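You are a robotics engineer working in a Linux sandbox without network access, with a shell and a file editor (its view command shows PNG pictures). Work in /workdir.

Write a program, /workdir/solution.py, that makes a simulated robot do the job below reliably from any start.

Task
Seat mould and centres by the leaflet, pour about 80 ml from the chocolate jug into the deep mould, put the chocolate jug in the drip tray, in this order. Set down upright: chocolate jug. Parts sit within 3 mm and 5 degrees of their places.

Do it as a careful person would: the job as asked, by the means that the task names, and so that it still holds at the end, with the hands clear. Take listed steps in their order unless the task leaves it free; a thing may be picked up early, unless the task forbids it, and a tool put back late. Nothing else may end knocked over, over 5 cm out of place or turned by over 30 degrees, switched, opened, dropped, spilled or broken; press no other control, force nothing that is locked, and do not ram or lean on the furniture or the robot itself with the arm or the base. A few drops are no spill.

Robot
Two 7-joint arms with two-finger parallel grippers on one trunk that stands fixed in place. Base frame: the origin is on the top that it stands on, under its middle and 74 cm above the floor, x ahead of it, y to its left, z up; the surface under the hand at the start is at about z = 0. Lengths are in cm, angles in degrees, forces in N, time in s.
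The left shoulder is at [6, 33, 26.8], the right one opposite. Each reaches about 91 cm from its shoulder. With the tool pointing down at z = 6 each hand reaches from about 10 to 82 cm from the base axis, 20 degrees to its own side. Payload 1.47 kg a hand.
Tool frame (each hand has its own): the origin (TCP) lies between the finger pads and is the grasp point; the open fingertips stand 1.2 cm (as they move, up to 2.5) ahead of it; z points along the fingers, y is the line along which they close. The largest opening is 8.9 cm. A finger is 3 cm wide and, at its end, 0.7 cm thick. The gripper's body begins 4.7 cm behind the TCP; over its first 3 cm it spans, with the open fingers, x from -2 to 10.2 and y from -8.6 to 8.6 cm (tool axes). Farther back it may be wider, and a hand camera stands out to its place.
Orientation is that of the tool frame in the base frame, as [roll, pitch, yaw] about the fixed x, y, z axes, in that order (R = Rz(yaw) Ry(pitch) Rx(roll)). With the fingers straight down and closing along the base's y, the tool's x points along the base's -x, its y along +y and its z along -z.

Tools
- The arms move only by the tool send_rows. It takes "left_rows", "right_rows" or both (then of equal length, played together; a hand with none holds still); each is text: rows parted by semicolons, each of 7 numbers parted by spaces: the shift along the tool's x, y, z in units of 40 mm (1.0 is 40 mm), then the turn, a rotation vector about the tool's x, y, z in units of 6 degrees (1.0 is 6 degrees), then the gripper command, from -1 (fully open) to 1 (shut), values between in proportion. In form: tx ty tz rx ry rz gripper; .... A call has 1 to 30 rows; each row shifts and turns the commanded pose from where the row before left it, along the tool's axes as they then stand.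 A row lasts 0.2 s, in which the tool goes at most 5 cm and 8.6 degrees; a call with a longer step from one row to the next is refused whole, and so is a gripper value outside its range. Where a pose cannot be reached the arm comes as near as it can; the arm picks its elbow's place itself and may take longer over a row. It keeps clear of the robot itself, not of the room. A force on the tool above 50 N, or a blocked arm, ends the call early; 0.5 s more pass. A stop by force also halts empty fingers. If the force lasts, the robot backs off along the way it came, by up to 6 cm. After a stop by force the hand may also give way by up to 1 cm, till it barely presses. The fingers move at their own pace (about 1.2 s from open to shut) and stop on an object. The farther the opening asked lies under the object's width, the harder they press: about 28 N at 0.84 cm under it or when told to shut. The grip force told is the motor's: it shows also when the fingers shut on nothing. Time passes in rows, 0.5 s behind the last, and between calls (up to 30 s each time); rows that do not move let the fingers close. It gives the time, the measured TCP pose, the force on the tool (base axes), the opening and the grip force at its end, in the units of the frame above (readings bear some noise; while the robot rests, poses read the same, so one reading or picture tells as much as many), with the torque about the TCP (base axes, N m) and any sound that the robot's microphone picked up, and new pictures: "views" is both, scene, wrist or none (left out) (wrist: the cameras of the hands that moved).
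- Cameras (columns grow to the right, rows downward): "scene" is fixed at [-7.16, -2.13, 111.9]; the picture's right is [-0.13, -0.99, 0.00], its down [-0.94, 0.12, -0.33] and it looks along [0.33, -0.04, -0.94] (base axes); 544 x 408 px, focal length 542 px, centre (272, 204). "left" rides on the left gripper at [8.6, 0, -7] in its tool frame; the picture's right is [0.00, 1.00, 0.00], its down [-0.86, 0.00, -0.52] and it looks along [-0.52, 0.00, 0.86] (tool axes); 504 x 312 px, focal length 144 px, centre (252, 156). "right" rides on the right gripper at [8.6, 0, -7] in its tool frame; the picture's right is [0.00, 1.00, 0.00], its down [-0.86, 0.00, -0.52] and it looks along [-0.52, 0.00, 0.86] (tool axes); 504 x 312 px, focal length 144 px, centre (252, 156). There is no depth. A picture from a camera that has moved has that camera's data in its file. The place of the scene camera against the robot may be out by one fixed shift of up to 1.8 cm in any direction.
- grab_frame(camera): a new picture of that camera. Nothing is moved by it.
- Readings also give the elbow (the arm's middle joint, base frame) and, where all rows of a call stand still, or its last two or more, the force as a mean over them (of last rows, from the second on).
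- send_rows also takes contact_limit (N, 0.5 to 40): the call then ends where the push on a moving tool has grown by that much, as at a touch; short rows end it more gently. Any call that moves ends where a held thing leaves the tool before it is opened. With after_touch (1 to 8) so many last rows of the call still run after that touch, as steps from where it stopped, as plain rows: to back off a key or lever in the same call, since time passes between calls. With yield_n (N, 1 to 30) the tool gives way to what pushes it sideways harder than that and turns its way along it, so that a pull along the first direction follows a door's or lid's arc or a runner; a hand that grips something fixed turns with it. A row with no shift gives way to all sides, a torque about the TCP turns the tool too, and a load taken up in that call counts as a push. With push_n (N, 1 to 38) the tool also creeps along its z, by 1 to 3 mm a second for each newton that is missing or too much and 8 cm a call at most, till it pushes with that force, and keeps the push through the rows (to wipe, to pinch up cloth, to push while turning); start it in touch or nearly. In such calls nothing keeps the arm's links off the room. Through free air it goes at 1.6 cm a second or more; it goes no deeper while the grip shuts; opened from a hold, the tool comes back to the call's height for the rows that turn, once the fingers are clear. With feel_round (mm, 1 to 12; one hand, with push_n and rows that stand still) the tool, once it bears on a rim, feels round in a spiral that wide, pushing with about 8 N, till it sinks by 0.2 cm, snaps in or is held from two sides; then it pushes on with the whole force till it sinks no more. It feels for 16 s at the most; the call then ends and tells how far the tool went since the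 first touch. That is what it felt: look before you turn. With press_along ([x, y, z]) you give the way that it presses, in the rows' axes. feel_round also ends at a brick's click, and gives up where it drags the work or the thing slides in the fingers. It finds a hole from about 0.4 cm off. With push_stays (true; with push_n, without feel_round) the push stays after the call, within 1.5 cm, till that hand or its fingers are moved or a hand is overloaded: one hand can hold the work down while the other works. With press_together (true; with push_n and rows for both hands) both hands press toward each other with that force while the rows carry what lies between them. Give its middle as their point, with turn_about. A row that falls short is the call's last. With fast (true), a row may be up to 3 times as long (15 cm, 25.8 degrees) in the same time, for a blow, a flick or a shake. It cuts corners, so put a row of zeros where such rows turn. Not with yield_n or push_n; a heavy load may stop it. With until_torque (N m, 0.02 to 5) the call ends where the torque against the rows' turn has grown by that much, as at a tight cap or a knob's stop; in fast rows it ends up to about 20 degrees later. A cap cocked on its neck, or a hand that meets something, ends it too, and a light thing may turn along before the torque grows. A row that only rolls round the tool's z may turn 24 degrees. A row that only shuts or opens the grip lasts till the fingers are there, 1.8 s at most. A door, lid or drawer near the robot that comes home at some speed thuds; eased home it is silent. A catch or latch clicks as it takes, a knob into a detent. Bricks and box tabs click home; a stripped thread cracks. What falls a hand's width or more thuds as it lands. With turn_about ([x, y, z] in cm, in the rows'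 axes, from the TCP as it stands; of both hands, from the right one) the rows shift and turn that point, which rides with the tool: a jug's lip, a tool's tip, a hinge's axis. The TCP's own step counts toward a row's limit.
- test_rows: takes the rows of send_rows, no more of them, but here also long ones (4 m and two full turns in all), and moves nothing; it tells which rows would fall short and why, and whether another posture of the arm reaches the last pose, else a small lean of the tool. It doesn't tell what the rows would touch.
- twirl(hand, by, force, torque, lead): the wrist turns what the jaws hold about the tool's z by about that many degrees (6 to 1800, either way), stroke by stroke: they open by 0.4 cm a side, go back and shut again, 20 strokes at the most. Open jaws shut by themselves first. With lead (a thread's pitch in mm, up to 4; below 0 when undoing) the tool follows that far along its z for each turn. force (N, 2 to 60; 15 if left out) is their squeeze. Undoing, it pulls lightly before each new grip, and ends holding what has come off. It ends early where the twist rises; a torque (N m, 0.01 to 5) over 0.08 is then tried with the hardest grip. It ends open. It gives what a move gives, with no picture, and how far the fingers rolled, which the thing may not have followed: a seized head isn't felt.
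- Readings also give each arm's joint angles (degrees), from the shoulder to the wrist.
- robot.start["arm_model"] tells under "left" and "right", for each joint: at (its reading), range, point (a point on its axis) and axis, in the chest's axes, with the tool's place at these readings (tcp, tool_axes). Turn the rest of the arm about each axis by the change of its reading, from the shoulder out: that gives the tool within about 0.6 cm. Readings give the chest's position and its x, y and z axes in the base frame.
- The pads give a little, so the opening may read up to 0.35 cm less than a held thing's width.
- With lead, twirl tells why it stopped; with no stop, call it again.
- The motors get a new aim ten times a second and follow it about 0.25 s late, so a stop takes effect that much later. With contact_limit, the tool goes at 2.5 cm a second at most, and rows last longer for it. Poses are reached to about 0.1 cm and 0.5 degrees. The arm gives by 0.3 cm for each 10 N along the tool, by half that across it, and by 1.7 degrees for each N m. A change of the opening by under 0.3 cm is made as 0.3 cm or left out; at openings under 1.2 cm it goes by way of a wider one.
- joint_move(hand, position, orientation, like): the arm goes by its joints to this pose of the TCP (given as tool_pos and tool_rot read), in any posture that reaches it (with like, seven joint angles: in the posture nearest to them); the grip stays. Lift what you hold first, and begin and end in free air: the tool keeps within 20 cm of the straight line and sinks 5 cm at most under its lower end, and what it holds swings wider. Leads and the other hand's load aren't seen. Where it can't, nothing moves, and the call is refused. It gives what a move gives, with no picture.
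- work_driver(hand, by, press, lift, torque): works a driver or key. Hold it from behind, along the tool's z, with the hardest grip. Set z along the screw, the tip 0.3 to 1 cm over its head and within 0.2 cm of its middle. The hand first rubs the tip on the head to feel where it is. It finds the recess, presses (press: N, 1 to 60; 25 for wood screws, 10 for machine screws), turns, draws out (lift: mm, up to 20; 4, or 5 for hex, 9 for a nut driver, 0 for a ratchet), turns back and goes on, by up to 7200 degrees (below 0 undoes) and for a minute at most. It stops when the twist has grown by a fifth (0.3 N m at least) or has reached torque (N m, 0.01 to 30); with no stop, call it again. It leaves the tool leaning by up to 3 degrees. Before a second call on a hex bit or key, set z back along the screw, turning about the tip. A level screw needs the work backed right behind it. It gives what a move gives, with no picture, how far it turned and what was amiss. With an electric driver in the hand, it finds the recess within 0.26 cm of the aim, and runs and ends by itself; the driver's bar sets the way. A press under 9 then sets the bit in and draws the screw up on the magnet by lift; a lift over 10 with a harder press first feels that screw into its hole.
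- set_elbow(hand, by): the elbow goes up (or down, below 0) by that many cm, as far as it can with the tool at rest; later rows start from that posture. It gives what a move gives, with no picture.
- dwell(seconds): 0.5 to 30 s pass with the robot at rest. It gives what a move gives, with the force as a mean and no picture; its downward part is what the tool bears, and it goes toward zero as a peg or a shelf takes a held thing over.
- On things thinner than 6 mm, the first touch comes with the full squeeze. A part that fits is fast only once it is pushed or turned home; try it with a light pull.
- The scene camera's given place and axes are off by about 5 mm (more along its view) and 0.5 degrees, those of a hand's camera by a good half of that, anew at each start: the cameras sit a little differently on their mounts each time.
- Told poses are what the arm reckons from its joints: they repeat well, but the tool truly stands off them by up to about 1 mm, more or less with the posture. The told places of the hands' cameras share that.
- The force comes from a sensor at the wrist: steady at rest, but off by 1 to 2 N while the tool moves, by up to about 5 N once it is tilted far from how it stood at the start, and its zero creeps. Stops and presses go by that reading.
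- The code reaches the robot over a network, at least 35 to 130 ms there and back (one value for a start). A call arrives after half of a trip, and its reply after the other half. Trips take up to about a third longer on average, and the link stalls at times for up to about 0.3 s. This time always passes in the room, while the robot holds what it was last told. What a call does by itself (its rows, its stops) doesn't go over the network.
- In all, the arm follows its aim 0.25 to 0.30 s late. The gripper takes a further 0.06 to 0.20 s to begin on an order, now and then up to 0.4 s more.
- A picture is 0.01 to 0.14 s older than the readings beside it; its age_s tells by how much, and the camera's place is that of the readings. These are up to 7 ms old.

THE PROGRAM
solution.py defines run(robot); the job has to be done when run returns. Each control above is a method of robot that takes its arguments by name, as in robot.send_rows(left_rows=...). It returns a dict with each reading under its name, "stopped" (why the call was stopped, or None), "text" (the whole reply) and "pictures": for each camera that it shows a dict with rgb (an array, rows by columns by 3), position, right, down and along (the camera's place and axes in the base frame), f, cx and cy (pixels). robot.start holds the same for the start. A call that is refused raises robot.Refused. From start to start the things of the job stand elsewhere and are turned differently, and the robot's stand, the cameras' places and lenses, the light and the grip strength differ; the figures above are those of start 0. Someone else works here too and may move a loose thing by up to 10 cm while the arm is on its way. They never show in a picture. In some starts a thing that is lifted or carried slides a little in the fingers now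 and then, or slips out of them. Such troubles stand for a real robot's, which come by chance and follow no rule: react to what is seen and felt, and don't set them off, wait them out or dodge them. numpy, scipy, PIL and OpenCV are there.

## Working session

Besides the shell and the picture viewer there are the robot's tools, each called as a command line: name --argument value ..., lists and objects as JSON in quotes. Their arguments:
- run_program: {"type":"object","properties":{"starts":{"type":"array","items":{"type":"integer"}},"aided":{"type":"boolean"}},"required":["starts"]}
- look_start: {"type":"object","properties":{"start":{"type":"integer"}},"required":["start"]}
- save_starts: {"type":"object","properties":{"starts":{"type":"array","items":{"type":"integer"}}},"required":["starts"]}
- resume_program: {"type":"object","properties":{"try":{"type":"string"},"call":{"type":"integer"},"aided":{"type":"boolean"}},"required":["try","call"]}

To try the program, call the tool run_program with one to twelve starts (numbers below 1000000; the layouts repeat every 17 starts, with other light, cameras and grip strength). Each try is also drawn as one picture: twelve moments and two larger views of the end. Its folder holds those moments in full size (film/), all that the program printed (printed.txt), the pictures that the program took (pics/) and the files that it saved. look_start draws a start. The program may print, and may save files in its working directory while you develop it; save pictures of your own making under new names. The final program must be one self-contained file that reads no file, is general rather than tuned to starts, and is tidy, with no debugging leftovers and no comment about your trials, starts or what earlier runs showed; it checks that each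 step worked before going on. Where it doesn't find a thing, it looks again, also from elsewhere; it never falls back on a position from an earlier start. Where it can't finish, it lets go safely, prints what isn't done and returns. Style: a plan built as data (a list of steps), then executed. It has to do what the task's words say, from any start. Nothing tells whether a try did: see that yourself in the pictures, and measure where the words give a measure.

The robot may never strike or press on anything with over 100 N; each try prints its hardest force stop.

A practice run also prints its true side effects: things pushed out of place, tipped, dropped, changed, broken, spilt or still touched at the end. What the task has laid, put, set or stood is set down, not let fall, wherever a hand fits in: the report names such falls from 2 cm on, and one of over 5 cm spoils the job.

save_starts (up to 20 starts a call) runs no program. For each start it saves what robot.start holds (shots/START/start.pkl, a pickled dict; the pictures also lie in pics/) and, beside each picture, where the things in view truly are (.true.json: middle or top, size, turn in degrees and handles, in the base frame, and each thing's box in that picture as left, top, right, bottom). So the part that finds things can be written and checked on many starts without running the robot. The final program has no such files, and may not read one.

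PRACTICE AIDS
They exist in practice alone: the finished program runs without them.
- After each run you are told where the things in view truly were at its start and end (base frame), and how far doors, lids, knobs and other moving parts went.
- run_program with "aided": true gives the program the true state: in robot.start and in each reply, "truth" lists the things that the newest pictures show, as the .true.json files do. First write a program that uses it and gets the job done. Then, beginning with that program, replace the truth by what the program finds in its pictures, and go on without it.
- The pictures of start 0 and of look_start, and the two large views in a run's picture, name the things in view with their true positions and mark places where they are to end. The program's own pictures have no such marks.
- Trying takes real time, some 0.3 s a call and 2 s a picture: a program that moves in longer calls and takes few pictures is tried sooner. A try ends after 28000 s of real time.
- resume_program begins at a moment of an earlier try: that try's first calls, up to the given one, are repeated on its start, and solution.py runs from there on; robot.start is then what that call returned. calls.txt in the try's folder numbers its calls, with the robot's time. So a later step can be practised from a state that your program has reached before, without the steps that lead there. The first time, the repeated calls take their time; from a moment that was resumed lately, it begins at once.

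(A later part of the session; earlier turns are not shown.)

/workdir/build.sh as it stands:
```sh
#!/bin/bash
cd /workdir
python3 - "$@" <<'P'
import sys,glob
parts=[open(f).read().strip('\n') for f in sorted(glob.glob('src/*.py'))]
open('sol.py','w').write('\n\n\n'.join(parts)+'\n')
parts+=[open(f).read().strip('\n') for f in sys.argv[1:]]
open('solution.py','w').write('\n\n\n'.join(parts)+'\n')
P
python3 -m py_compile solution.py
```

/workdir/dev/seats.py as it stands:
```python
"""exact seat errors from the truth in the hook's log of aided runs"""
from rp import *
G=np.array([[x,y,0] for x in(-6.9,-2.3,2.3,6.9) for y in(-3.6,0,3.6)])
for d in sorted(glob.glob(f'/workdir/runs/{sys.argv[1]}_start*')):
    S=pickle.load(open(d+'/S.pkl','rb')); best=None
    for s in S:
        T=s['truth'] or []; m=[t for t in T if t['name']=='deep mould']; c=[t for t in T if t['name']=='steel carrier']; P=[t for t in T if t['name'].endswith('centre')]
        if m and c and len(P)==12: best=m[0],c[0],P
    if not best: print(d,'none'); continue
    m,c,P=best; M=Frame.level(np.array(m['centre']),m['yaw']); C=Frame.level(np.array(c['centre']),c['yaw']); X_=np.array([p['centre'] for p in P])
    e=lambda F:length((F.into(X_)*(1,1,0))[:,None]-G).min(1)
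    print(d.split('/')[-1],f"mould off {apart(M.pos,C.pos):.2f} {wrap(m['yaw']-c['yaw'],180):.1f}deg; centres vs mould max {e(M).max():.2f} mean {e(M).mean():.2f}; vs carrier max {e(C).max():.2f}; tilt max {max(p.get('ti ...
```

run_program --starts '[5030,7003,7026,5017]' --aided true

```text
start 5030: the program ran to its end; ended at 910 s after 591 calls; force stops 0; side effects: none; picture: runs/062_start5030/film.png
truly, at the start (base frame, cm): steel carrier middle [21.8, -6.8, 0.7], turned -161.0 degrees; deep mould middle [45.1, -33.0, 3.0], turned -90.0 degrees; marshmallow centre middle [45.2, 36.2, 1.0], turned -173.0 degrees; biscuit centre middle [34.8, 43.1, 1.0], turned -174.0 degrees; marzipan centre middle [54.2, 30.4, 1.8], turned 8.0 degrees; biscuit centre middle [48.2, 24.3, 1.8], turned 103.0 degrees; marzipan centre middle [55.3, 22.5, 1.8], turned 150.0 degrees; marshmallow centre middle [16.5, 30.2, 1.0], turned 26.0 degrees; marshmallow centre middle [25.3, 12.3, 1.0], turned -15.0 degrees; marzipan centre middle [54.5, 18.4, 1.8], turned 108.0 degrees; biscuit centre middle [49.6, 20.2, 1.8], turned -147.0 degrees; marzipan centre middle [53.6, 11.1, 1.8], turned 57.0 degrees; biscuit centre middle [33.7, 11.2, 1.0], turned -146.0 degrees; marshmallow centre middle [23.7, 19.1, 1.0], turned -70.0 degrees; chocolate jug middle [31.3, -25.5, 4.3], turned 106.0 degrees; drip tray top [23.2, -42.2, 0.4], turned -103.0 degrees
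truly, at the end (base frame, cm): steel carrier middle [21.8, -6.8, 0.7], turned -161.0 degrees; deep mould middle [21.8, -6.7, 1.5], turned 19.0 degrees; marshmallow centre middle [27.2, -1.1, 1.9], turned 129.0 degrees; biscuit centre middle [14.1, -5.6, 1.9], turned 82.0 degrees; marzipan centre middle [15.3, -9.0, 1.9], turned 91.0 degrees; marshmallow centre middle [16.3, -12.3, 1.9], turned -45.0 degrees; marzipan centre middle [28.3, -4.6, 1.9], turned 63.0 degrees; biscuit centre middle [20.7, -10.9, 1.9], turned 154.0 degrees; marzipan centre middle [25.1, -9.5, 1.9], turned 42.0 degrees; biscuit centre middle [29.4, -8.0, 1.9], turned -160.0 degrees; chocolate jug middle [22.8, -41.3, 4.7], turned 105.0 degrees; drip tray top [23.2, -42.2, 0.4], turned -103.0 degrees; mould rest middle [45.1, -33.0, 1.0], turned -90.0 degrees; white board middle [46.9, 21.1, 0.4], turned -93.0 degrees; leaflet middle [66.3, -13.4, 13.3], turned -89.0 degrees
About 83 of 96 ml are poured.
All done.
real 1439 cpu 77 pics 165

start 7003: the program ran to its end; ended at 824 s after 515 calls; force stops 0; side effects: none; picture: runs/062_start7003/film.png
truly, at the start (base frame, cm): steel carrier middle [28.1, -4.0, 0.7], turned 4.0 degrees; deep mould middle [41.5, -31.9, 3.0], turned -86.0 degrees; marshmallow centre middle [26.2, 43.5, 1.0], turned -171.0 degrees; biscuit centre middle [30.5, 38.3, 1.8], turned -83.0 degrees; marzipan centre middle [36.8, 44.7, 1.0], turned -168.0 degrees; biscuit centre middle [31.1, 33.1, 1.8], turned -83.0 degrees; marzipan centre middle [44.7, 25.9, 1.0], turned 6.0 degrees; marshmallow centre middle [23.1, 29.4, 1.8], turned -100.0 degrees; marshmallow centre middle [28.5, 24.8, 1.8], turned 109.0 degrees; marzipan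 centre middle [49.5, 24.9, 1.0], turned -153.0 degrees; biscuit centre middle [31.7, 28.0, 1.8], turned -83.0 degrees; marzipan centre middle [40.5, 8.9, 1.0], turned 99.0 degrees; biscuit centre middle [44.4, 3.1, 1.0], turned -147.0 degrees; marshmallow centre middle [33.4, 10.0, 1.0], turned -96.0 degrees; chocolate jug middle [21.5, -23.4, 4.3], turned 59.0 degrees; drip tray top [23.5, -38.7, 0.4], turned -61.0 degrees
truly, at the end (base frame, cm): steel carrier middle [28.1, -4.0, 0.7], turned 4.0 degrees; deep mould middle [28.1, -4.0, 1.5], turned 4.0 degrees; marshmallow centre middle [34.7, 0.1, 1.9], turned 7.0 degrees; biscuit centre middle [20.9, -0.9, 1.9], turned -159.0 degrees; marzipan centre middle [25.5, -0.6, 1.9], turned -10.0 degrees; biscuit centre middle [30.0, -0.3, 1.9], turned -98.0 degrees; marzipan centre middle [34.9, -3.6, 1.9], turned -38.0 degrees; marshmallow centre middle [25.8, -4.2, 1.9], turned -114.0 degrees; marshmallow centre middle [30.3, -3.9, 1.9], turned 94.0 degrees; marzipan centre middle [21.2, -4.6, 1.9], turned 146.0 degrees; biscuit centre middle [26.0, -7.8, 1.9], turned -98.0 degrees; marzipan centre middle [30.7, -7.5, 1.9], turned 68.0 degrees; biscuit centre middle [35.2, -7.2, 1.9], turned -163.0 degrees; marshmallow centre middle [21.4, -8.1, 1.9], turned -126.0 degrees; chocolate jug middle [24.0, -38.1, 4.7], turned 44.0 degrees; drip tray top [23.5, -38.7, 0.4], turned -61.0 degrees
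stand the jug in the drip tray: the jug has slid in the hand
About 76 of 98 ml are poured.
All done.
real 1504 cpu 101 pics 157

start 7026: the program ran to its end; ended at 741 s after 465 calls; force stops 0; side effects: none; picture: runs/062_start7026/film.png
truly, at the start (base frame, cm): steel carrier middle [48.0, -14.9, 0.7], turned -15.0 degrees; deep mould middle [71.7, 12.5, 3.0], turned -1.0 degrees; marshmallow centre middle [11.2, 12.2, 1.0], turned -32.0 degrees; biscuit centre middle [19.0, 12.5, 1.0], turned -99.0 degrees; marzipan centre middle [1.0, 9.1, 1.0], turned 63.0 degrees; biscuit centre middle [16.9, -2.0, 1.8], turned -2.0 degrees; marzipan centre middle [19.6, 3.6, 1.8], turned 24.0 degrees; marshmallow centre middle [16.7, -7.1, 1.8], turned -2.0 degrees; marshmallow centre middle [23.3, -9.6, 1.8], turned -55.0 degrees; marzipan centre middle [31.8, 9.6, 1.0], turned -4.0 degrees; biscuit centre middle [22.1, -2.1, 1.8], turned -2.0 degrees; marzipan centre middle [26.1, 4.6, 1.8], turned 164.0 degrees; biscuit centre middle [26.6, -4.6, 1.8], turned -106.0 degrees; marshmallow centre middle [28.1, -10.7, 1.8], turned 136.0 degrees; chocolate jug middle [67.4, -2.4, 4.3], turned -94.0 degrees; drip tray top [87.8, -7.8, 0.4], turned 17.0 degrees
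truly, at the end (base frame, cm): steel carrier middle [48.0, -14.9, 0.7], turned -15.0 degrees; deep mould middle [48.1, -14.8, 1.5], turned -14.0 degrees; marshmallow centre middle [40.6, -16.5, 1.9], turned -91.0 degrees; biscuit centre middle [54.0, -20.0, 1.9], turned -157.0 degrees; marzipan centre middle [49.5, -18.7, 1.9], turned 33.0 degrees; biscuit centre middle [45.0, -17.8, 1.9], turned 14.0 degrees; marzipan centre middle [54.9, -16.4, 1.9], turned -21.0 degrees; marshmallow centre middle [50.5, -15.4, 1.9], turned 26.0 degrees; marshmallow centre middle [46.0, -14.3, 1.9], turned -39.0 degrees; marzipan centre middle [46.9, -10.7, 1.9], turned -34.0 degrees; biscuit centre middle [51.4, -11.9, 1.9], turned 24.0 degrees; marzipan centre middle [41.5, -13.0, 1.9], turned 133.0 degrees; biscuit centre middle [42.4, -9.6, 1.9], turned -92.0 degrees; marshmallow centre middle [55.8, -13.1, 1.9], turned 151.0 degrees; chocolate jug middle [87.1, -7.9, 4.7], turned -164.0 degrees; drip tray top [87.8, -7.8, 0.4], turned 17.0 degrees
seat a marzipan centre in row 3, place 3: the marzipan centre is not to be seen where it was
About 83 of 96 ml are poured.
All done.
real 1212 cpu 60 pics 144

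start 5017: the program ran to its end; ended at 1117 s after 713 calls; force stops 0; side effects: none; picture: runs/062_start5017/film.png
truly, at the start (base frame, cm): steel carrier middle [27.9, 4.9, 0.7], turned 144.0 degrees; deep mould middle [50.8, -27.2, 3.0], turned -107.0 degrees; marshmallow centre middle [29.1, 44.5, 1.0], turned 80.0 degrees; biscuit centre middle [40.3, 42.3, 1.8], turned -88.0 degrees; marzipan centre middle [48.3, 45.6, 1.8], turned 91.0 degrees; biscuit centre middle [40.5, 37.1, 1.8], turned -88.0 degrees; marzipan centre middle [54.3, 42.8, 1.0], turned 17.0 degrees; marshmallow centre middle [29.6, 35.8, 1.0], turned 91.0 degrees; marshmallow centre middle [34.6, 30.2, 1.8], turned 37.0 degrees; marzipan centre middle [51.7, 30.6, 1.0], turned -95.0 degrees; biscuit centre middle [40.7, 31.9, 1.8], turned -88.0 degrees; marzipan centre middle [50.8, 9.7, 1.0], turned -22.0 degrees; biscuit centre middle [43.1, 24.6, 1.8], turned 170.0 degrees; marshmallow centre middle [35.2, 24.2, 1.8], turned -171.0 degrees; chocolate jug middle [21.4, -17.0, 4.3], turned 179.0 degrees; drip tray top [29.9, -35.8, 0.4], turned -54.0 degrees
truly, at the end (base frame, cm): steel carrier middle [27.9, 4.9, 0.7], turned 144.0 degrees; deep mould middle [27.9, 4.7, 1.5], turned -36.0 degrees; marshmallow centre middle [35.6, 3.6, 1.9], turned -41.0 degrees; biscuit centre middle [24.5, 11.7, 1.9], turned -163.0 degrees; marzipan centre middle [22.5, 8.7, 1.9], turned 47.0 degrees; biscuit centre middle [31.9, 6.4, 1.9], turned -149.0 degrees; marzipan centre middle [28.2, 8.9, 1.9], turned -43.0 degrees; marshmallow centre middle [26.2, 6.1, 1.9], turned -18.0 degrees; marshmallow centre middle [29.9, 3.3, 1.9], turned 54.0 degrees; marzipan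 centre middle [33.5, 0.6, 1.9], turned 172.0 degrees; biscuit centre middle [24.1, 3.1, 1.9], turned -89.0 degrees; marzipan centre middle [27.7, 0.5, 1.9], turned -50.0 degrees; biscuit centre middle [31.4, -2.2, 1.9], turned 125.0 degrees; marshmallow centre middle [20.3, 5.7, 1.9], turned -175.0 degrees; chocolate jug middle [30.4, -35.2, 4.7], turned 49.0 degrees; drip tray top [29.9, -35.8, 0.4], turned -54.0 degrees
seat a biscuit centre in row 1, place 3: the biscuit centre is not to be seen where it was
seat a marzipan centre in row 2, place 1: the left arm was stopped: stopped in row 1 (left hand): the held thing left the tool; the commanded pose is now the measured one
About 84 of 97 ml are poured.
All done.
real 1762 cpu 96 pics 207
```

```bash
cd /workdir && ./py dev/seats.py 062; for s in 5030 7003 7026 5017; do echo == $s; grep -c SETBACK runs/062_start$s/log.txt; grep SETBACK runs/062_start$s/log.txt | cut -c1-200; done
```

```text
062_start5017 mould off 0.20 0.0deg; centres vs mould max 0.19 mean 0.12; vs carrier max 0.36; tilt max 0
062_start5030 mould off 0.10 0.0deg; centres vs mould max 0.17 mean 0.10; vs carrier max 0.21; tilt max 0
062_start7003 mould off 0.00 0.0deg; centres vs mould max 0.15 mean 0.09; vs carrier max 0.15; tilt max 0
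062_start7026 mould off 0.14 1.0deg; centres vs mould max 0.20 mean 0.14; vs carrier max 0.37; tilt max 0
== 5030
0
== 7003
1
 746.9 SETBACK the jug has slid in the hand
== 7026
1
 510.3 SETBACK the marzipan centre is not to be seen where it was
== 5017
2
 483.9 SETBACK the biscuit centre is not to be seen where it was
 673.3 SETBACK the left arm was stopped: stopped in row 1 (left hand): the held thing left the tool; the commanded pose is now the measured one
```

View /workdir/runs/062_start5017/film.png

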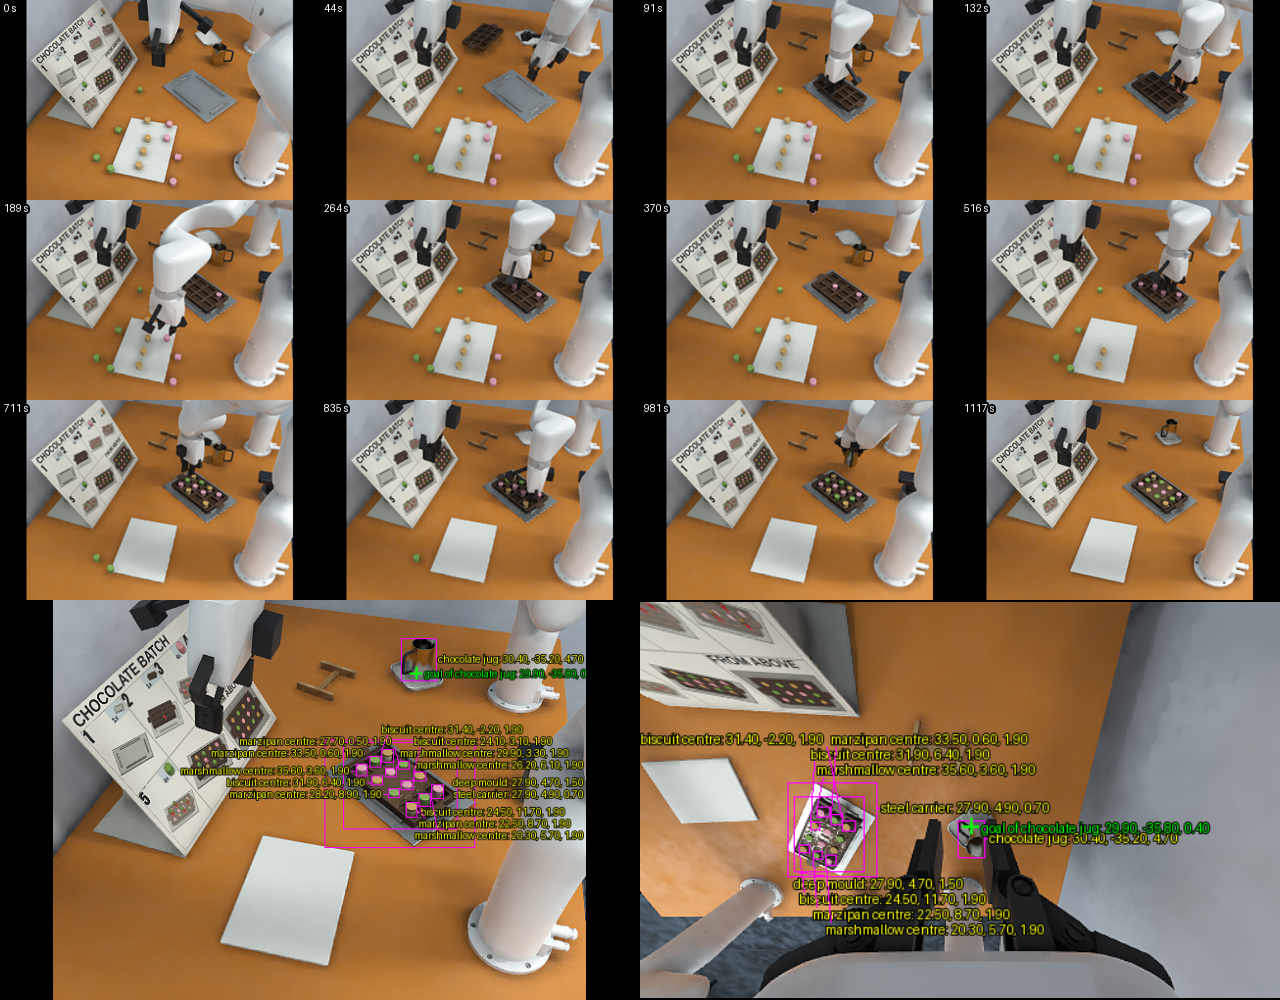

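```bash
cd /workdir && ./build.sh && md5sum solution.py && sed -n 1,620p solution.py
```

```text
72ed42cf7f307bfc0ceeb566427cc7db  solution.py
"""Makes a batch of chocolates with a two-armed robot.

The mould and the centres are seated as the leaflet shows, chocolate is poured
over them, and the jug is stood in the drip tray. Everything is found with the
hand cameras. Lengths are in cm, angles in degrees, forces in N, volumes in ml.
"""

import itertools
from collections import Counter
from contextlib import suppress
from copy import copy
from dataclasses import dataclass, replace
from functools import cached_property

import cv2
import numpy as np
from scipy.ndimage import map_coordinates
from scipy.optimize import brentq, least_squares
from scipy.spatial.transform import Rotation


class Setback(Exception):
    """An attempt did not work out."""


class Blocked(Setback):
    """An arm cannot make a move."""


# ---------------------------------------------------------------- geometry

X, Y, Z = np.eye(3)


def turn(axis, angle):
    """Rotation matrices about unit axes; both arguments may be batches."""
    axis = np.asarray(axis, float)
    angle = np.radians(np.asarray(angle, float))[..., None, None]
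    cross = np.cross(np.eye(3), axis[..., None, :])
    return np.eye(3) + np.sin(angle) * cross + (1 - np.cos(angle)) * (cross @ cross)


def spin(vector):
    """The rotation matrix of a rotation vector."""
    return Rotation.from_rotvec(vector, degrees=True).as_matrix()


def length(v):
    return np.linalg.norm(v, axis=-1)


def unit(v):
    return np.asarray(v, float) / np.maximum(length(v), 1e-9)[..., None]


def dot(a, b):
    return (a * b).sum(-1)


def wrap(angle, period=360.0):
    return (angle + period / 2) % period - period / 2


def toward(heading):
    """The level unit vector (or vectors) of a heading."""
    angle = np.radians(heading)
    return np.stack([np.cos(angle), np.sin(angle), 0 * angle], -1)


def bearing(v):
    return float(np.degrees(np.arctan2(v[1], v[0])))


def at_height(point, z):
    return np.array([point[0], point[1], z], float)


def apart(a, b):
    """The level distance between two points."""
    return float(np.hypot(a[0] - b[0], a[1] - b[1]))


def angle_about(axis, a, b):
    """The turn about an axis that brings a nearest to b."""
    return np.degrees(np.arctan2(dot(axis, np.cross(a, b)), dot(a, b) - dot(axis, a) * dot(axis, b)))


def turns_giving(axis, a, b, value):
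    """Both turns of a about an axis after which a . b equals value; nan where there is none."""
    fixed = dot(axis, a) * dot(axis, b)
    size = np.hypot(dot(axis, np.cross(a, b)), dot(a, b) - fixed)
    with np.errstate(invalid="ignore", divide="ignore"):
        spread = np.degrees(np.arccos((value - fixed) / size))
    middle = angle_about(axis, a, b)
    return np.stack([middle + spread, middle - spread])


@dataclass(frozen=True, eq=False)
class Frame:
    """A rigid placement: an origin and axes (the columns of rot)."""

    pos: np.ndarray
    rot: np.ndarray

    @staticmethod
    def level(pos, yaw):
        return Frame(np.asarray(pos, float), turn(Z, yaw))

    @property
    def yaw(self):
        return bearing(self.rot[:, 0])

    @property
    def tilt(self):
        return float(np.degrees(np.arccos(np.clip(self.rot[2, 2], -1, 1))))

    def out(self, points):
        return np.asarray(points, float) @ self.rot.T + self.pos

    def into(self, points):
        return (np.asarray(points, float) - self.pos) @ self.rot

    def __matmul__(self, other):
        return Frame(self.out(other.pos), self.rot @ other.rot)

    def inverse(self):
        return Frame(-self.pos @ self.rot, self.rot.T)

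    def nudged(self, change):
        """Shifted by change[:3] and turned by change[3:], both in its own axes."""
        return self @ Frame(change[:3], spin(change[3:]))


ORIGIN = Frame.level(np.zeros(3), 0)


@dataclass(frozen=True, eq=False)
class Pose:
    """A tool pose whose fingers close along a level line.

    The camera's side faces `heading`. At pitch 0 the fingers point down; a
    positive pitch swings them toward the heading, with the camera on top.
    """

    pos: np.ndarray
    heading: float
    pitch: float = 0.0

    @staticmethod
    def of(frame):
        heading = bearing(frame.rot[:, 1]) + 90
        along = frame.rot[:, 2]
        return Pose(frame.pos, heading, float(np.degrees(np.arctan2(along @ toward(heading), -along[2]))))

    @cached_property
    def frame(self):
        return Frame(self.pos, turn(Z, self.heading) @ np.diag([1.0, -1.0, -1.0]) @ turn(Y, self.pitch))

    def moved(self, shift):
        return replace(self, pos=self.pos + shift)

    def raised(self, by):
        return self.moved(by * Z)


def pose_with(point, place, heading, pitch=0.0):
    """The pose that has a point given in tool axes at a place."""
    place = np.asarray(place, float)
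    return Pose(place - Pose(np.zeros(3), heading, pitch).frame.out(point), heading, pitch)


class Kinematics:
    """One arm's joints, from the robot's own model of them."""

    def __init__(self, start, hand):
        model = start["arm_model"][hand]
        chest, origin = np.array(start["chest axes"]), np.array(start["chest position"])
        self.zero = np.array(model["at"])
        self.low, self.high = np.array(model["range"]).T
        self.point = np.array(model["point"]) @ chest + origin
        self.axis = unit(np.array(model["axis"]) @ chest)
        self.tcp = np.array(model["tcp"]) @ chest + origin
        self.rot = Rotation.from_matrix((np.array(model["tool_axes"]) @ chest).T).as_matrix()
        self.shoulder = self.point[0]
        self.side = np.sign(self.shoulder[1])

    def chain(self, q):
        """For a batch of postures: the joints' and the TCP's places, and how each link is turned."""
        rots, places = [np.tile(np.eye(3), (len(q), 1, 1))], [np.tile(self.shoulder, (len(q), 1))]
        for j, link in enumerate(np.diff([*self.point, self.tcp], axis=0)):
            rots.append(rots[-1] @ turn(self.axis[j], q[:, j] - self.zero[j]))
            places.append(places[-1] + rots[-1] @ link)
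        return np.stack(places, 1), np.stack(rots[1:], 1)

    def tools(self, q):
        places, rots = self.chain(q)
        return [Frame(place, rot @ self.rot) for place, rot in zip(places[:, 7], rots[:, 6])]

    def links(self, q):
        """Centres of spheres of LINK_RADIUS that cover the arm; its elbow and wrist stand out on the outer side."""
        places, rots = self.chain(q)
        top, elbow, wrist = places[:, 2], places[:, 3], places[:, 4]
        elbow_out, wrist_out = (self.side * rots[:, j] @ self.axis[j] for j in (3, 5))
        fore = rots[:, 4] @ (self.axis[4] * np.sign(self.axis[4] @ (self.point[4] - self.point[3])))
        return np.stack([top, elbow, elbow + 8 * elbow_out, wrist - 26 * fore + 7 * elbow_out, wrist - 18 * fore,
                         wrist - 9 * fore + 4.5 * wrist_out, wrist + 5.5 * wrist_out, wrist], 1)

    def track(self, q, frames):
        """The postures that the arm goes through in rows: it moves its joints as little as it can."""
        postures = []
        for frame in frames:
            for _ in range(2):
                places, rots = (part[0] for part in self.chain(q[None]))
                axes = np.einsum("jab,jb->ja", rots, self.axis)
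                rates = np.hstack([np.radians(np.cross(axes, places[7] - places[:7])), axes]).T
                miss = Rotation.from_matrix(frame.rot @ (rots[6] @ self.rot).T).as_rotvec(degrees=True)
                q = q + np.linalg.lstsq(rates, np.r_[frame.pos - places[7], miss], rcond=1e-3)[0]
            postures.append(q)
        return np.array(postures)

    def postures(self, tool):
        """Postures that give a tool frame, sampled more finely near the easiest and where the upper arm is upright."""
        coarse = self.solve(tool, np.arange(self.low[6], self.high[6], 3.0))
        if not len(coarse):
            return coarse
        middles = coarse[[self.strain(coarse).argmin(), abs(coarse[:, 1]).argmin()], 6]
        return np.concatenate([coarse, self.solve(tool, np.add.outer(middles, np.arange(-3, 3, 0.2)).ravel())])

    def solve(self, tool, last_joint):
        """All postures within the joints' ranges that give a tool frame, for some angles of the last joint."""
        a, elbow, wrist = self.axis, self.point[3], self.point[5]
        d7 = last_joint - self.zero[6]
        whole = tool.rot @ self.rot.T
        six = whole @ turn(a[6], -d7)
        reach = tool.pos + whole @ (self.point[6] - self.tcp) + six @ (wrist - self.point[6]) - self.shoulder
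        fore, upper = wrist - elbow, elbow - self.shoulder
        d4 = turns_giving(a[3], fore, upper, (dot(reach, reach) - fore @ fore - upper @ upper) / 2)
        d4 = np.where(abs(wrap(d4[0] + self.zero[3] - 100)) < abs(wrap(d4[1] + self.zero[3] - 100)), *d4)
        bend = turn(a[3], d4)
        line, aim = unit(upper + bend @ fore), unit(reach)
        normal = unit(np.cross(line, aim))
        swing = turn(normal, angle_about(normal, line, aim))
        three = turn(aim, turns_giving(aim, swing @ bend @ a[4], six @ a[5], a[4] @ a[5])) @ swing
        rest = np.swapaxes(three @ bend, -1, -2) @ six
        d5 = angle_about(a[4], a[5], rest @ a[5])
        d6 = angle_about(a[5], a[4], turn(a[4], -d5) @ rest @ a[4])
        d2 = turns_giving(a[1], a[2], a[0], dot(three @ a[2], a[0]))
        d1 = angle_about(a[0], turn(a[1], d2) @ a[2], three @ a[2])
        d3 = angle_about(a[2], a[1], turn(a[1], -d2) @ turn(a[0], -d1) @ three @ a[1])
        q = np.stack(np.broadcast_arrays(d1, d2, d3, d4, d5, d6, d7), -1).reshape(-1, 7) + self.zero
        middle = (self.low + self.high) / 2
        q = wrap(q - middle) + middle
        return q[self.slack(q).min(1, initial=np.inf) > 5]

    def slack(self, q):
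        return np.minimum(q - self.low, self.high - q)

    def strain(self, q):
        """How far postures are from an easy one: elbow up, no joint near its end, arm neither stretched nor folded."""
        return ((q[..., 2] / 70) ** 2 + (q[..., 4] / 90) ** 2 + (q[..., 6] / 150) ** 4
                + 2 * np.exp(-self.slack(q) / 10).sum(-1)
                + np.exp((35 - q[..., 3]) / 10) + np.exp((q[..., 3] - 170) / 4))


# ---------------------------------------------------------------- the things and the hand


@dataclass(frozen=True)
class Prism:
    """A rounded rectangle about (x, y), drawn out from low to high; a cylinder if the corners take up the sides."""

    long: float
    wide: float
    low: float
    high: float
    corner: float = 0.0
    x: float = 0.0
    y: float = 0.0

    @property
    def core(self):
        return np.array([self.long, self.wide]) / 2 - self.corner

    def distance(self, points):
        """Signed distance from the surface, negative inside."""
        over = abs(points[..., :2] - (self.x, self.y)) - self.core
        side = length(np.maximum(over, 0)) + np.minimum(over.max(-1), 0) - self.corner
        cap = np.maximum(self.low - points[..., 2], points[..., 2] - self.high)
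        return np.hypot(np.maximum(side, 0), np.maximum(cap, 0)) + np.minimum(np.maximum(side, cap), 0)

    def outline(self, step):
        """Points round the rectangle at z = 0, anticlockwise, and their outward normals."""
        corners = np.array([[1, -1], [1, 1], [-1, 1], [-1, -1], [1, -1]]) * self.core
        points, headings = [], []
        for side, (a, b) in enumerate(zip(corners, corners[1:])):
            straight, bent = round(length(b - a) / step), round(self.corner * np.pi / 2 / step)
            points += [a + (b - a) * (i + 0.5) / straight for i in range(straight)] + [b] * bent
            headings += [90.0 * side] * straight + [90 * (side + (i + 0.5) / bent) for i in range(bent)]
        normals = toward(np.array(headings))
        return np.pad(np.array(points) + (self.x, self.y), ((0, 0), (0, 1))) + self.corner * normals, normals

    def skin(self, step):
        """Points on the lower and upper edge."""
        points = self.outline(step)[0]
        return np.concatenate([points + self.low * Z, points + self.high * Z])


def cylinder(radius, low, high):
    return Prism(2 * radius, 2 * radius, low, high, radius)


@dataclass(eq=False)
class Thing:
    name: str
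    frame: Frame
    parts: tuple

    @cached_property
    def radius(self):
        return max(length(np.array([abs(p.x) + p.long / 2, abs(p.y) + p.wide / 2, max(-p.low, p.high)]))
                   for p in self.parts)

    def distance(self, points):
        local = self.frame.into(points)
        return np.min([part.distance(local) for part in self.parts], 0)


TABLE = "table"
CENTRE = cylinder(1.05, -1.0, 1.0)
BOARD = Prism(22.0, 17.0, 0.0, 0.8, 0.3)
TRAY = Prism(12.0, 10.0, 0.0, 1.35, 2.0)
TRAY_FLOOR = 0.4
CARRIER = Prism(25.0, 17.0, 0.0, 0.55)
CARRIER_BARS = Prism(21.4, 14.0, 0.0, 1.4)
MOULD = Prism(19.8, 12.0, 0.0, 1.9)
MOULD_SQUASH = 0.86  # its width in a firm grip, as a share
MOULD_TABS = Prism(23.8, 3.5, 1.6, 1.9, 1.0)
MOULD_REST = Prism(19.4, 12.0, 0.0, 2.0)
CAVITY = Prism(3.8, 2.8, 0.35, 1.5)
CAVITIES = {(row, column): replace(CAVITY, x=4.6 * (column - 1.5), y=3.6 * (1 - row))
            for row in range(3) for column in range(4)}
JUG = cylinder(2.85, 0.0, 8.5)
JUG_BORE, JUG_FLOOR, SPOUT_LENGTH = 2.78, 0.1, 0.84
JUG_NARROWING = (0.0, 1.2), (2.64, JUG_BORE)  # heights, and the bore's radius at each
JUG_SPOUT = Prism(2.0, 2.0, 7.0, 8.5, 1.0, x=2.7)
JUG_HANDLE = Prism(3.6, 0.8, 2.4, 7.8, x=-4.6)
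SHEET = Prism(42.0, 29.7, -0.1, 0.0, y=14.85)
SHEET_LEAN = Frame(np.zeros(3), turn(X, 61))
DRAWING_SCALE = 0.555  # of the leaflet's view from above
STEP_ICONS = ((-3.9, 19.4), (6.1, 19.6), (-24.1, 6.3))  # from the middle of that view
SHEET_STAND = Prism(42.0, 29.7, -14.0, 0.0, y=14.85)
WALL = Prism(60.0, 400.0, 0.0, 200.0, x=30.0)
UNEXPLORED = Prism(100.0, 200.0, 0.0, 26.5, x=74.0)  # the space over the table that a leaflet may take up
TRUNK = (cylinder(5.2, 0, 8), Prism(17.4, 6.2, 7.8, 10.6, 0.5, x=-1.5), Prism(20.0, 5.0, 10, 110, 2.0, x=-8.0))
ARM_BASE = (cylinder(6.6, 0, 2), cylinder(5.2, 0, 32))

MOULD_WALLS = (replace(MOULD, high=CAVITY.high),
               *(replace(MOULD, wide=0.4, y=side * 5.8) for side in (1, -1)),
               *(replace(MOULD_TABS, long=2.4, x=side * 10.7) for side in (1, -1)),
               *(replace(MOULD, long=0.4, x=side * 9.7) for side in (1, -1)))
PARTS = {"board": (BOARD,), "tray": (TRAY,), "carrier": (CARRIER, CARRIER_BARS), "mould": MOULD_WALLS,
         "jug": (JUG, JUG_SPOUT, JUG_HANDLE), "leaflet": (SHEET_STAND,)}

LINK_RADIUS = 5.0
FULL_OPENING = 8.89
FINGER_WIDTH = 3.0
CAMERA_PLACE = np.array([8.6, 0.0, -7.0])
SIGHT_LINE = turn(Y, -10) @ Z


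def fingertip(opening):
    """How far the fingertips stand ahead of the TCP."""
    return float(np.interp(opening, [0.0, 2.0, 3.2, 4.4, 5.7, FULL_OPENING], [2.53, 2.54, 2.49, 2.38, 2.18, 1.25]))


def grid(xs, ys, zs, *rest):
    return np.array([(*point, *rest) for point in itertools.product(xs, ys, zs)], float)


def hand_spheres(opening):
    """Spheres (x, y, z, radius) in tool axes that cover the hand; those of the bulky parts include a margin."""
    tip, inner = fingertip(opening), opening / 2
    across = np.linspace(-FINGER_WIDTH / 2, FINGER_WIDTH / 2, 5)
    finger = np.concatenate([grid(across, [inner, inner + 0.7], [tip, tip - 0.9], 0.0),
                             grid(across[::2], [inner + 0.1, inner + 1.2], [tip - 2.0, tip - 3.4], 0.1),
                             grid([-0.8, 0.8], [inner + 1.5], [tip - 5.0], 1.3),
                             grid([-0.6, 0.6], [inner / 2 + 4.0], [-4.6], 1.6)])
    return np.concatenate([finger, finger * [1, -1, 1, 1],
                           grid([0], np.linspace(-6.6, 6.6, 7), [-7.0], 2.7),
                           [(8.6, 0, -7.2, 2.9), (7.0, 0, -10.0, 2.0), (5.5, 0, -13.0, 2.0)],
                           grid([0], [-2.5, 2.5], [-10.5], 4.0),
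                           grid([-5.5], [-1.4, 0, 1.4], [-8.2, -10.0, -11.8], 0.4),
                           grid([0], [0], [-15.0, -19.0, -24.0], LINK_RADIUS)])


# ---------------------------------------------------------------- pictures


class Camera:
    """What has been learnt of a hand camera: its mounting error and how it shows the table's colour."""

    def __init__(self):
        self.error = np.zeros(6)
        self.table = None


HAND_BODY = grid([-2.0, 2.1], [-7.0, 7.0], [-4.6, -8.0])


def hand_hulls(opening):
    """Convex pieces, in tool axes, that hide the scene from the hand's own camera."""
    tip, inner = fingertip(opening), opening / 2
    blade = grid([-1.5, 1.5], [inner, inner + 0.7], [tip, tip - 4.0])
    back = grid([-1.5, 1.5], [inner + 0.3, inner + 1.35], [tip - 1.9, tip - 5.5])
    link = np.concatenate([grid([-1.5, 1.8], [inner + 0.7, inner + 2.3], [tip - 4.0]),
                           grid([-1.5, 1.8], [min(inner + 0.7, 1.5 + inner / 2), 7.0 + inner / 2], [-6.0])])
    return [piece * (1, side, 1) for piece in (blade, back, link) for side in (1, -1)] + [HAND_BODY]


def strength(colours):
    return np.log(colours.max(-1) / colours.min(-1))


class View:
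    """A picture from a hand camera, with its colours told relative to the table's."""

    def __init__(self, picture, camera, tool, opening):
        axes = np.array([picture["right"], picture["down"], picture["along"]]).T
        self.told = Frame(np.array(picture["position"]), Rotation.from_matrix(axes).as_matrix())
        self.focal, self.middle = picture["f"], np.array([picture["cx"], picture["cy"]]) - 0.5
        self.camera, self.tool, self.opening = camera, tool, opening
        self.rgb, self.images = picture["rgb"], {}

    def table_colour(self):
        """The commonest strong colour on the plane in front of the robot."""
        pixels = self.project(grid(range(14, 56), range(-44, 45), [0.0]))
        colours = self.sample(self.rgb, pixels[self.shows(pixels)]) + 4
        strengths = strength(colours)
        return np.median(colours[abs(strengths - np.percentile(strengths, 75, method="nearest")) < 0.15], 0)

    @property
    def frame(self):
        return self.told.nudged(self.camera.error)

    @property
    def colours(self):
        return ((self.rgb + 4.0) / self.camera.table).astype(np.float32)

    def filtered(self, cue):
        if cue not in self.images:
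            self.images[cue] = cue(self.colours)
        return self.images[cue]

    def project(self, points, error=None):
        local = (self.frame if error is None else self.told.nudged(error)).into(points)
        return local[..., :2] / np.maximum(local[..., 2:], 0.05) * self.focal + self.middle

    def cover(self, hulls, margin=2):
        """A mask of the pixels that some convex pieces take up."""
        mask = np.zeros(self.rgb.shape[:2], np.uint8)
        for hull in hulls:
            cv2.fillConvexPoly(mask, cv2.convexHull(self.project(hull).round().astype(np.int32)), 1)
        return cv2.dilate(mask, np.ones((2 * margin + 1,) * 2, np.uint8)) > 0

    @cached_property
    def unhidden(self):
        return ~self.cover([self.tool.out(hull) for hull in hand_hulls(self.opening)])

    def past_fingers(self):
        """The view for a thing between the fingers, which they cannot hide."""
        view = copy(self)
        view.unhidden = ~self.cover([self.tool.out(HAND_BODY)])
        return view

    def without(self, thing):
        """The view with a large convex thing blanked out."""
        view, points = copy(self), thing.frame.out(thing.parts[0].skin(1.0))
        points = points[self.frame.into(points)[:, 2] > 1]
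        view.unhidden = self.unhidden & ~self.cover([points] if len(points) else [])
        return view

    @staticmethod
    def sample(image, pixels):
        spots = [pixels[..., 1], pixels[..., 0]]
        if image.ndim == 2:
            return map_coordinates(image, spots, float, 1)
        return np.stack([map_coordinates(image[..., k], spots, float, 1) for k in range(image.shape[2])], -1)

    def shows(self, pixels):
        return self.sample(self.unhidden.view(np.uint8), pixels) > 0.99


# ---------------------------------------------------------------- finding things

WHITE_HUE = np.array([-0.46, -0.70])


def ramp(value, zero, one):
    return np.clip((value - zero) / (one - zero), 0, 1)


def paleness(colours):
    """0 for the table's hue and 1 for white, whatever the shade."""
    logs = np.log(np.maximum(colours, 0.02))
    return (logs[..., :2] - logs[..., 1:]) @ WHITE_HUE / (WHITE_HUE @ WHITE_HUE)


def tint(colours):
    """0 for the table, for white and for any blend of the two; above that toward green, below toward pink."""
    return 1 - colours @ (0.735, 0.0, 0.265) / colours[..., 1]


def not_table(colours):
    return ramp(paleness(colours), 0.25, 0.55)


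def pale(colours):
    return ramp(paleness(colours), 0.4, 0.7) * ramp(colours[..., 1], 0.45, 0.75)


def dark(colours):
    return np.maximum(ramp(paleness(colours), 0.12, 0.3) * ramp(colours[..., 1], 0.8, 0.55),
                      ramp(colours[..., 1], 0.4, 0.25))


def pale_or_dark(colours):
    return np.maximum(pale(colours), dark(colours))


def pink(colours):
    colours = smoothed(colours)
    return ramp(tint(colours), -0.07, -0.14) * ramp(paleness(colours), 0.3, 0.5) * ramp(colours[..., 0], 0.25, 0.4)


def green(colours):
    colours = smoothed(colours)
    return ramp(tint(colours), 0.14, 0.22) * ramp(colours[..., 1], 0.25, 0.4)


def tan(colours):
    colours = smoothed(colours)
    return (np.interp(tint(colours), [0.015, 0.05, 0.14, 0.2], [0, 1, 1, 0]) * ramp(colours[..., 1], 0.35, 0.55)
            * np.interp(paleness(colours), [0.1, 0.25, 0.65, 0.85], [0, 1, 1, 0]))


def smoothed(image):
    return cv2.GaussianBlur(image, (0, 0), 0.7)


LOOKS = {"marzipan": green, "marshmallow": pink, "biscuit": tan}


class Chart:
    """A plan view of a rectangle of the table, or of another plane, made from pictures."""

    def __init__(self, views, low=(-12, -72), high=(108, 72), step=0.5, plane=ORIGIN):
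        self.views, self.step, self.plane = views, step, plane
        self.points = np.stack(np.meshgrid(*(np.arange(a, b, step) for a, b in zip(low, high)), [0.0],
                                           indexing="ij"), -1)[:, :, 0]

    @staticmethod
    def around(views, point, reach, step):
        return Chart(views, point[:2] - reach, point[:2] + reach, step)

    def layer(self, looks, height):
        """How well the plane at a height has some looks: the median over the views, nan where none shows it."""
        layers = []
        for view in self.views:
            pixels = view.project(self.plane.out(self.points + height * Z)).astype(np.float32)
            image = np.where(view.unhidden, view.filtered(looks), np.nan).astype(np.float32)
            layers.append(cv2.remap(image, pixels, None, cv2.INTER_LINEAR, borderValue=np.nan))
        ordered = np.sort(layers, 0)
        count = np.isfinite(ordered).sum(0)[None]
        return sum(np.take_along_axis(ordered, i, 0)[0] for i in (np.maximum(count - 1, 0) // 2, count // 2)) / 2

    def table(self):
        """The table, as far as the chart goes."""
        plain = cv2.erode((self.layer(not_table, 0.0) < 0.3).astype(np.uint8), np.ones((5, 5), np.uint8))
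        patches = cv2.findContours(plain, cv2.RETR_EXTERNAL, cv2.CHAIN_APPROX_SIMPLE)[0]
        largest = max(map(cv2.contourArea, patches))
        columns, rows = np.concatenate([p for p in patches if cv2.contourArea(p) > largest / 4])[:, 0].T
        middle, size, yaw = cv2.minAreaRect(self.points[rows, columns, :2].astype(np.float32))
        return Thing("table", Frame.level([*middle, 0], yaw), (Prism(*np.add(size, 4 * self.step), -1.0, 0.0),))

    def walls(self, table):
        """A wall behind each edge of the table beyond which something lighter than the dark floor shows."""
        layer, top = self.layer(lambda colours: colours[..., 0], 0.0), table.parts[0]
        for side, half in enumerate([top.long / 2, top.wide / 2] * 2):
            wall = Thing("wall", table.frame @ Frame.level((half + 1.2) * toward(90 * side), 90 * side), (WALL,))
            out, along, _ = np.moveaxis(wall.frame.into(self.points), -1, 0)
            strip = layer[(out > 1) & (out < 10) & (abs(along) < 35) & np.isfinite(layer)]
            if len(strip) > 200 and np.median(strip) > 0.52 and toward(wall.frame.yaw)[0] > -0.5:
                yield wall

    def match(self, layer, stencil, reach, yaws, allowed=True):
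        """The level frame at which a stencil (weights over points in its own axes) fits a layer best, and how well."""
        span = np.arange(-round(reach / self.step), round(reach / self.step) + 1) * self.step
        points = grid(span, span, [0.0]).reshape(len(span), len(span), 3)
        filled = np.nan_to_num(layer, nan=0.4).astype(np.float32)
        best = -np.inf, None
        for yaw in yaws:
            scores = cv2.filter2D(filled, -1, stencil(points @ turn(Z, yaw)), borderType=cv2.BORDER_REPLICATE)
            scores = np.where(allowed, scores, -np.inf)
            spot = np.unravel_index(scores.argmax(), scores.shape)
            if scores[spot] > best[0]:
                best = scores[spot], Frame.level(self.points[spot], yaw)
        return best[1], best[0]

    def centres(self, allowed=True, height=2.0):
        """The kind and the place of every blob that stands out like a centre, the clearest of each kind first."""
        free = np.broadcast_to(allowed, self.points.shape[:2])
        for kind, looks in LOOKS.items():
            layer = np.nan_to_num(self.layer(looks, height)).astype(np.float32)
            peaks = cv2.GaussianBlur(layer, (0, 0), 0.7 / self.step)
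            while (peaks * free).max() > 0.35:
                place = self.points.reshape(-1, 3)[(peaks * free).argmax()]
                reach = length(self.points - place)
                if (peaks * free).max() - 2 * layer[(reach > 2.0) & (reach < 3.0)].mean() > 0.25:
                    yield kind, np.average(self.points, (0, 1), layer * (reach < 1.7)) + height * Z
                free = free & (reach > 2.1 + 0.8 * (layer > 0.3))
```

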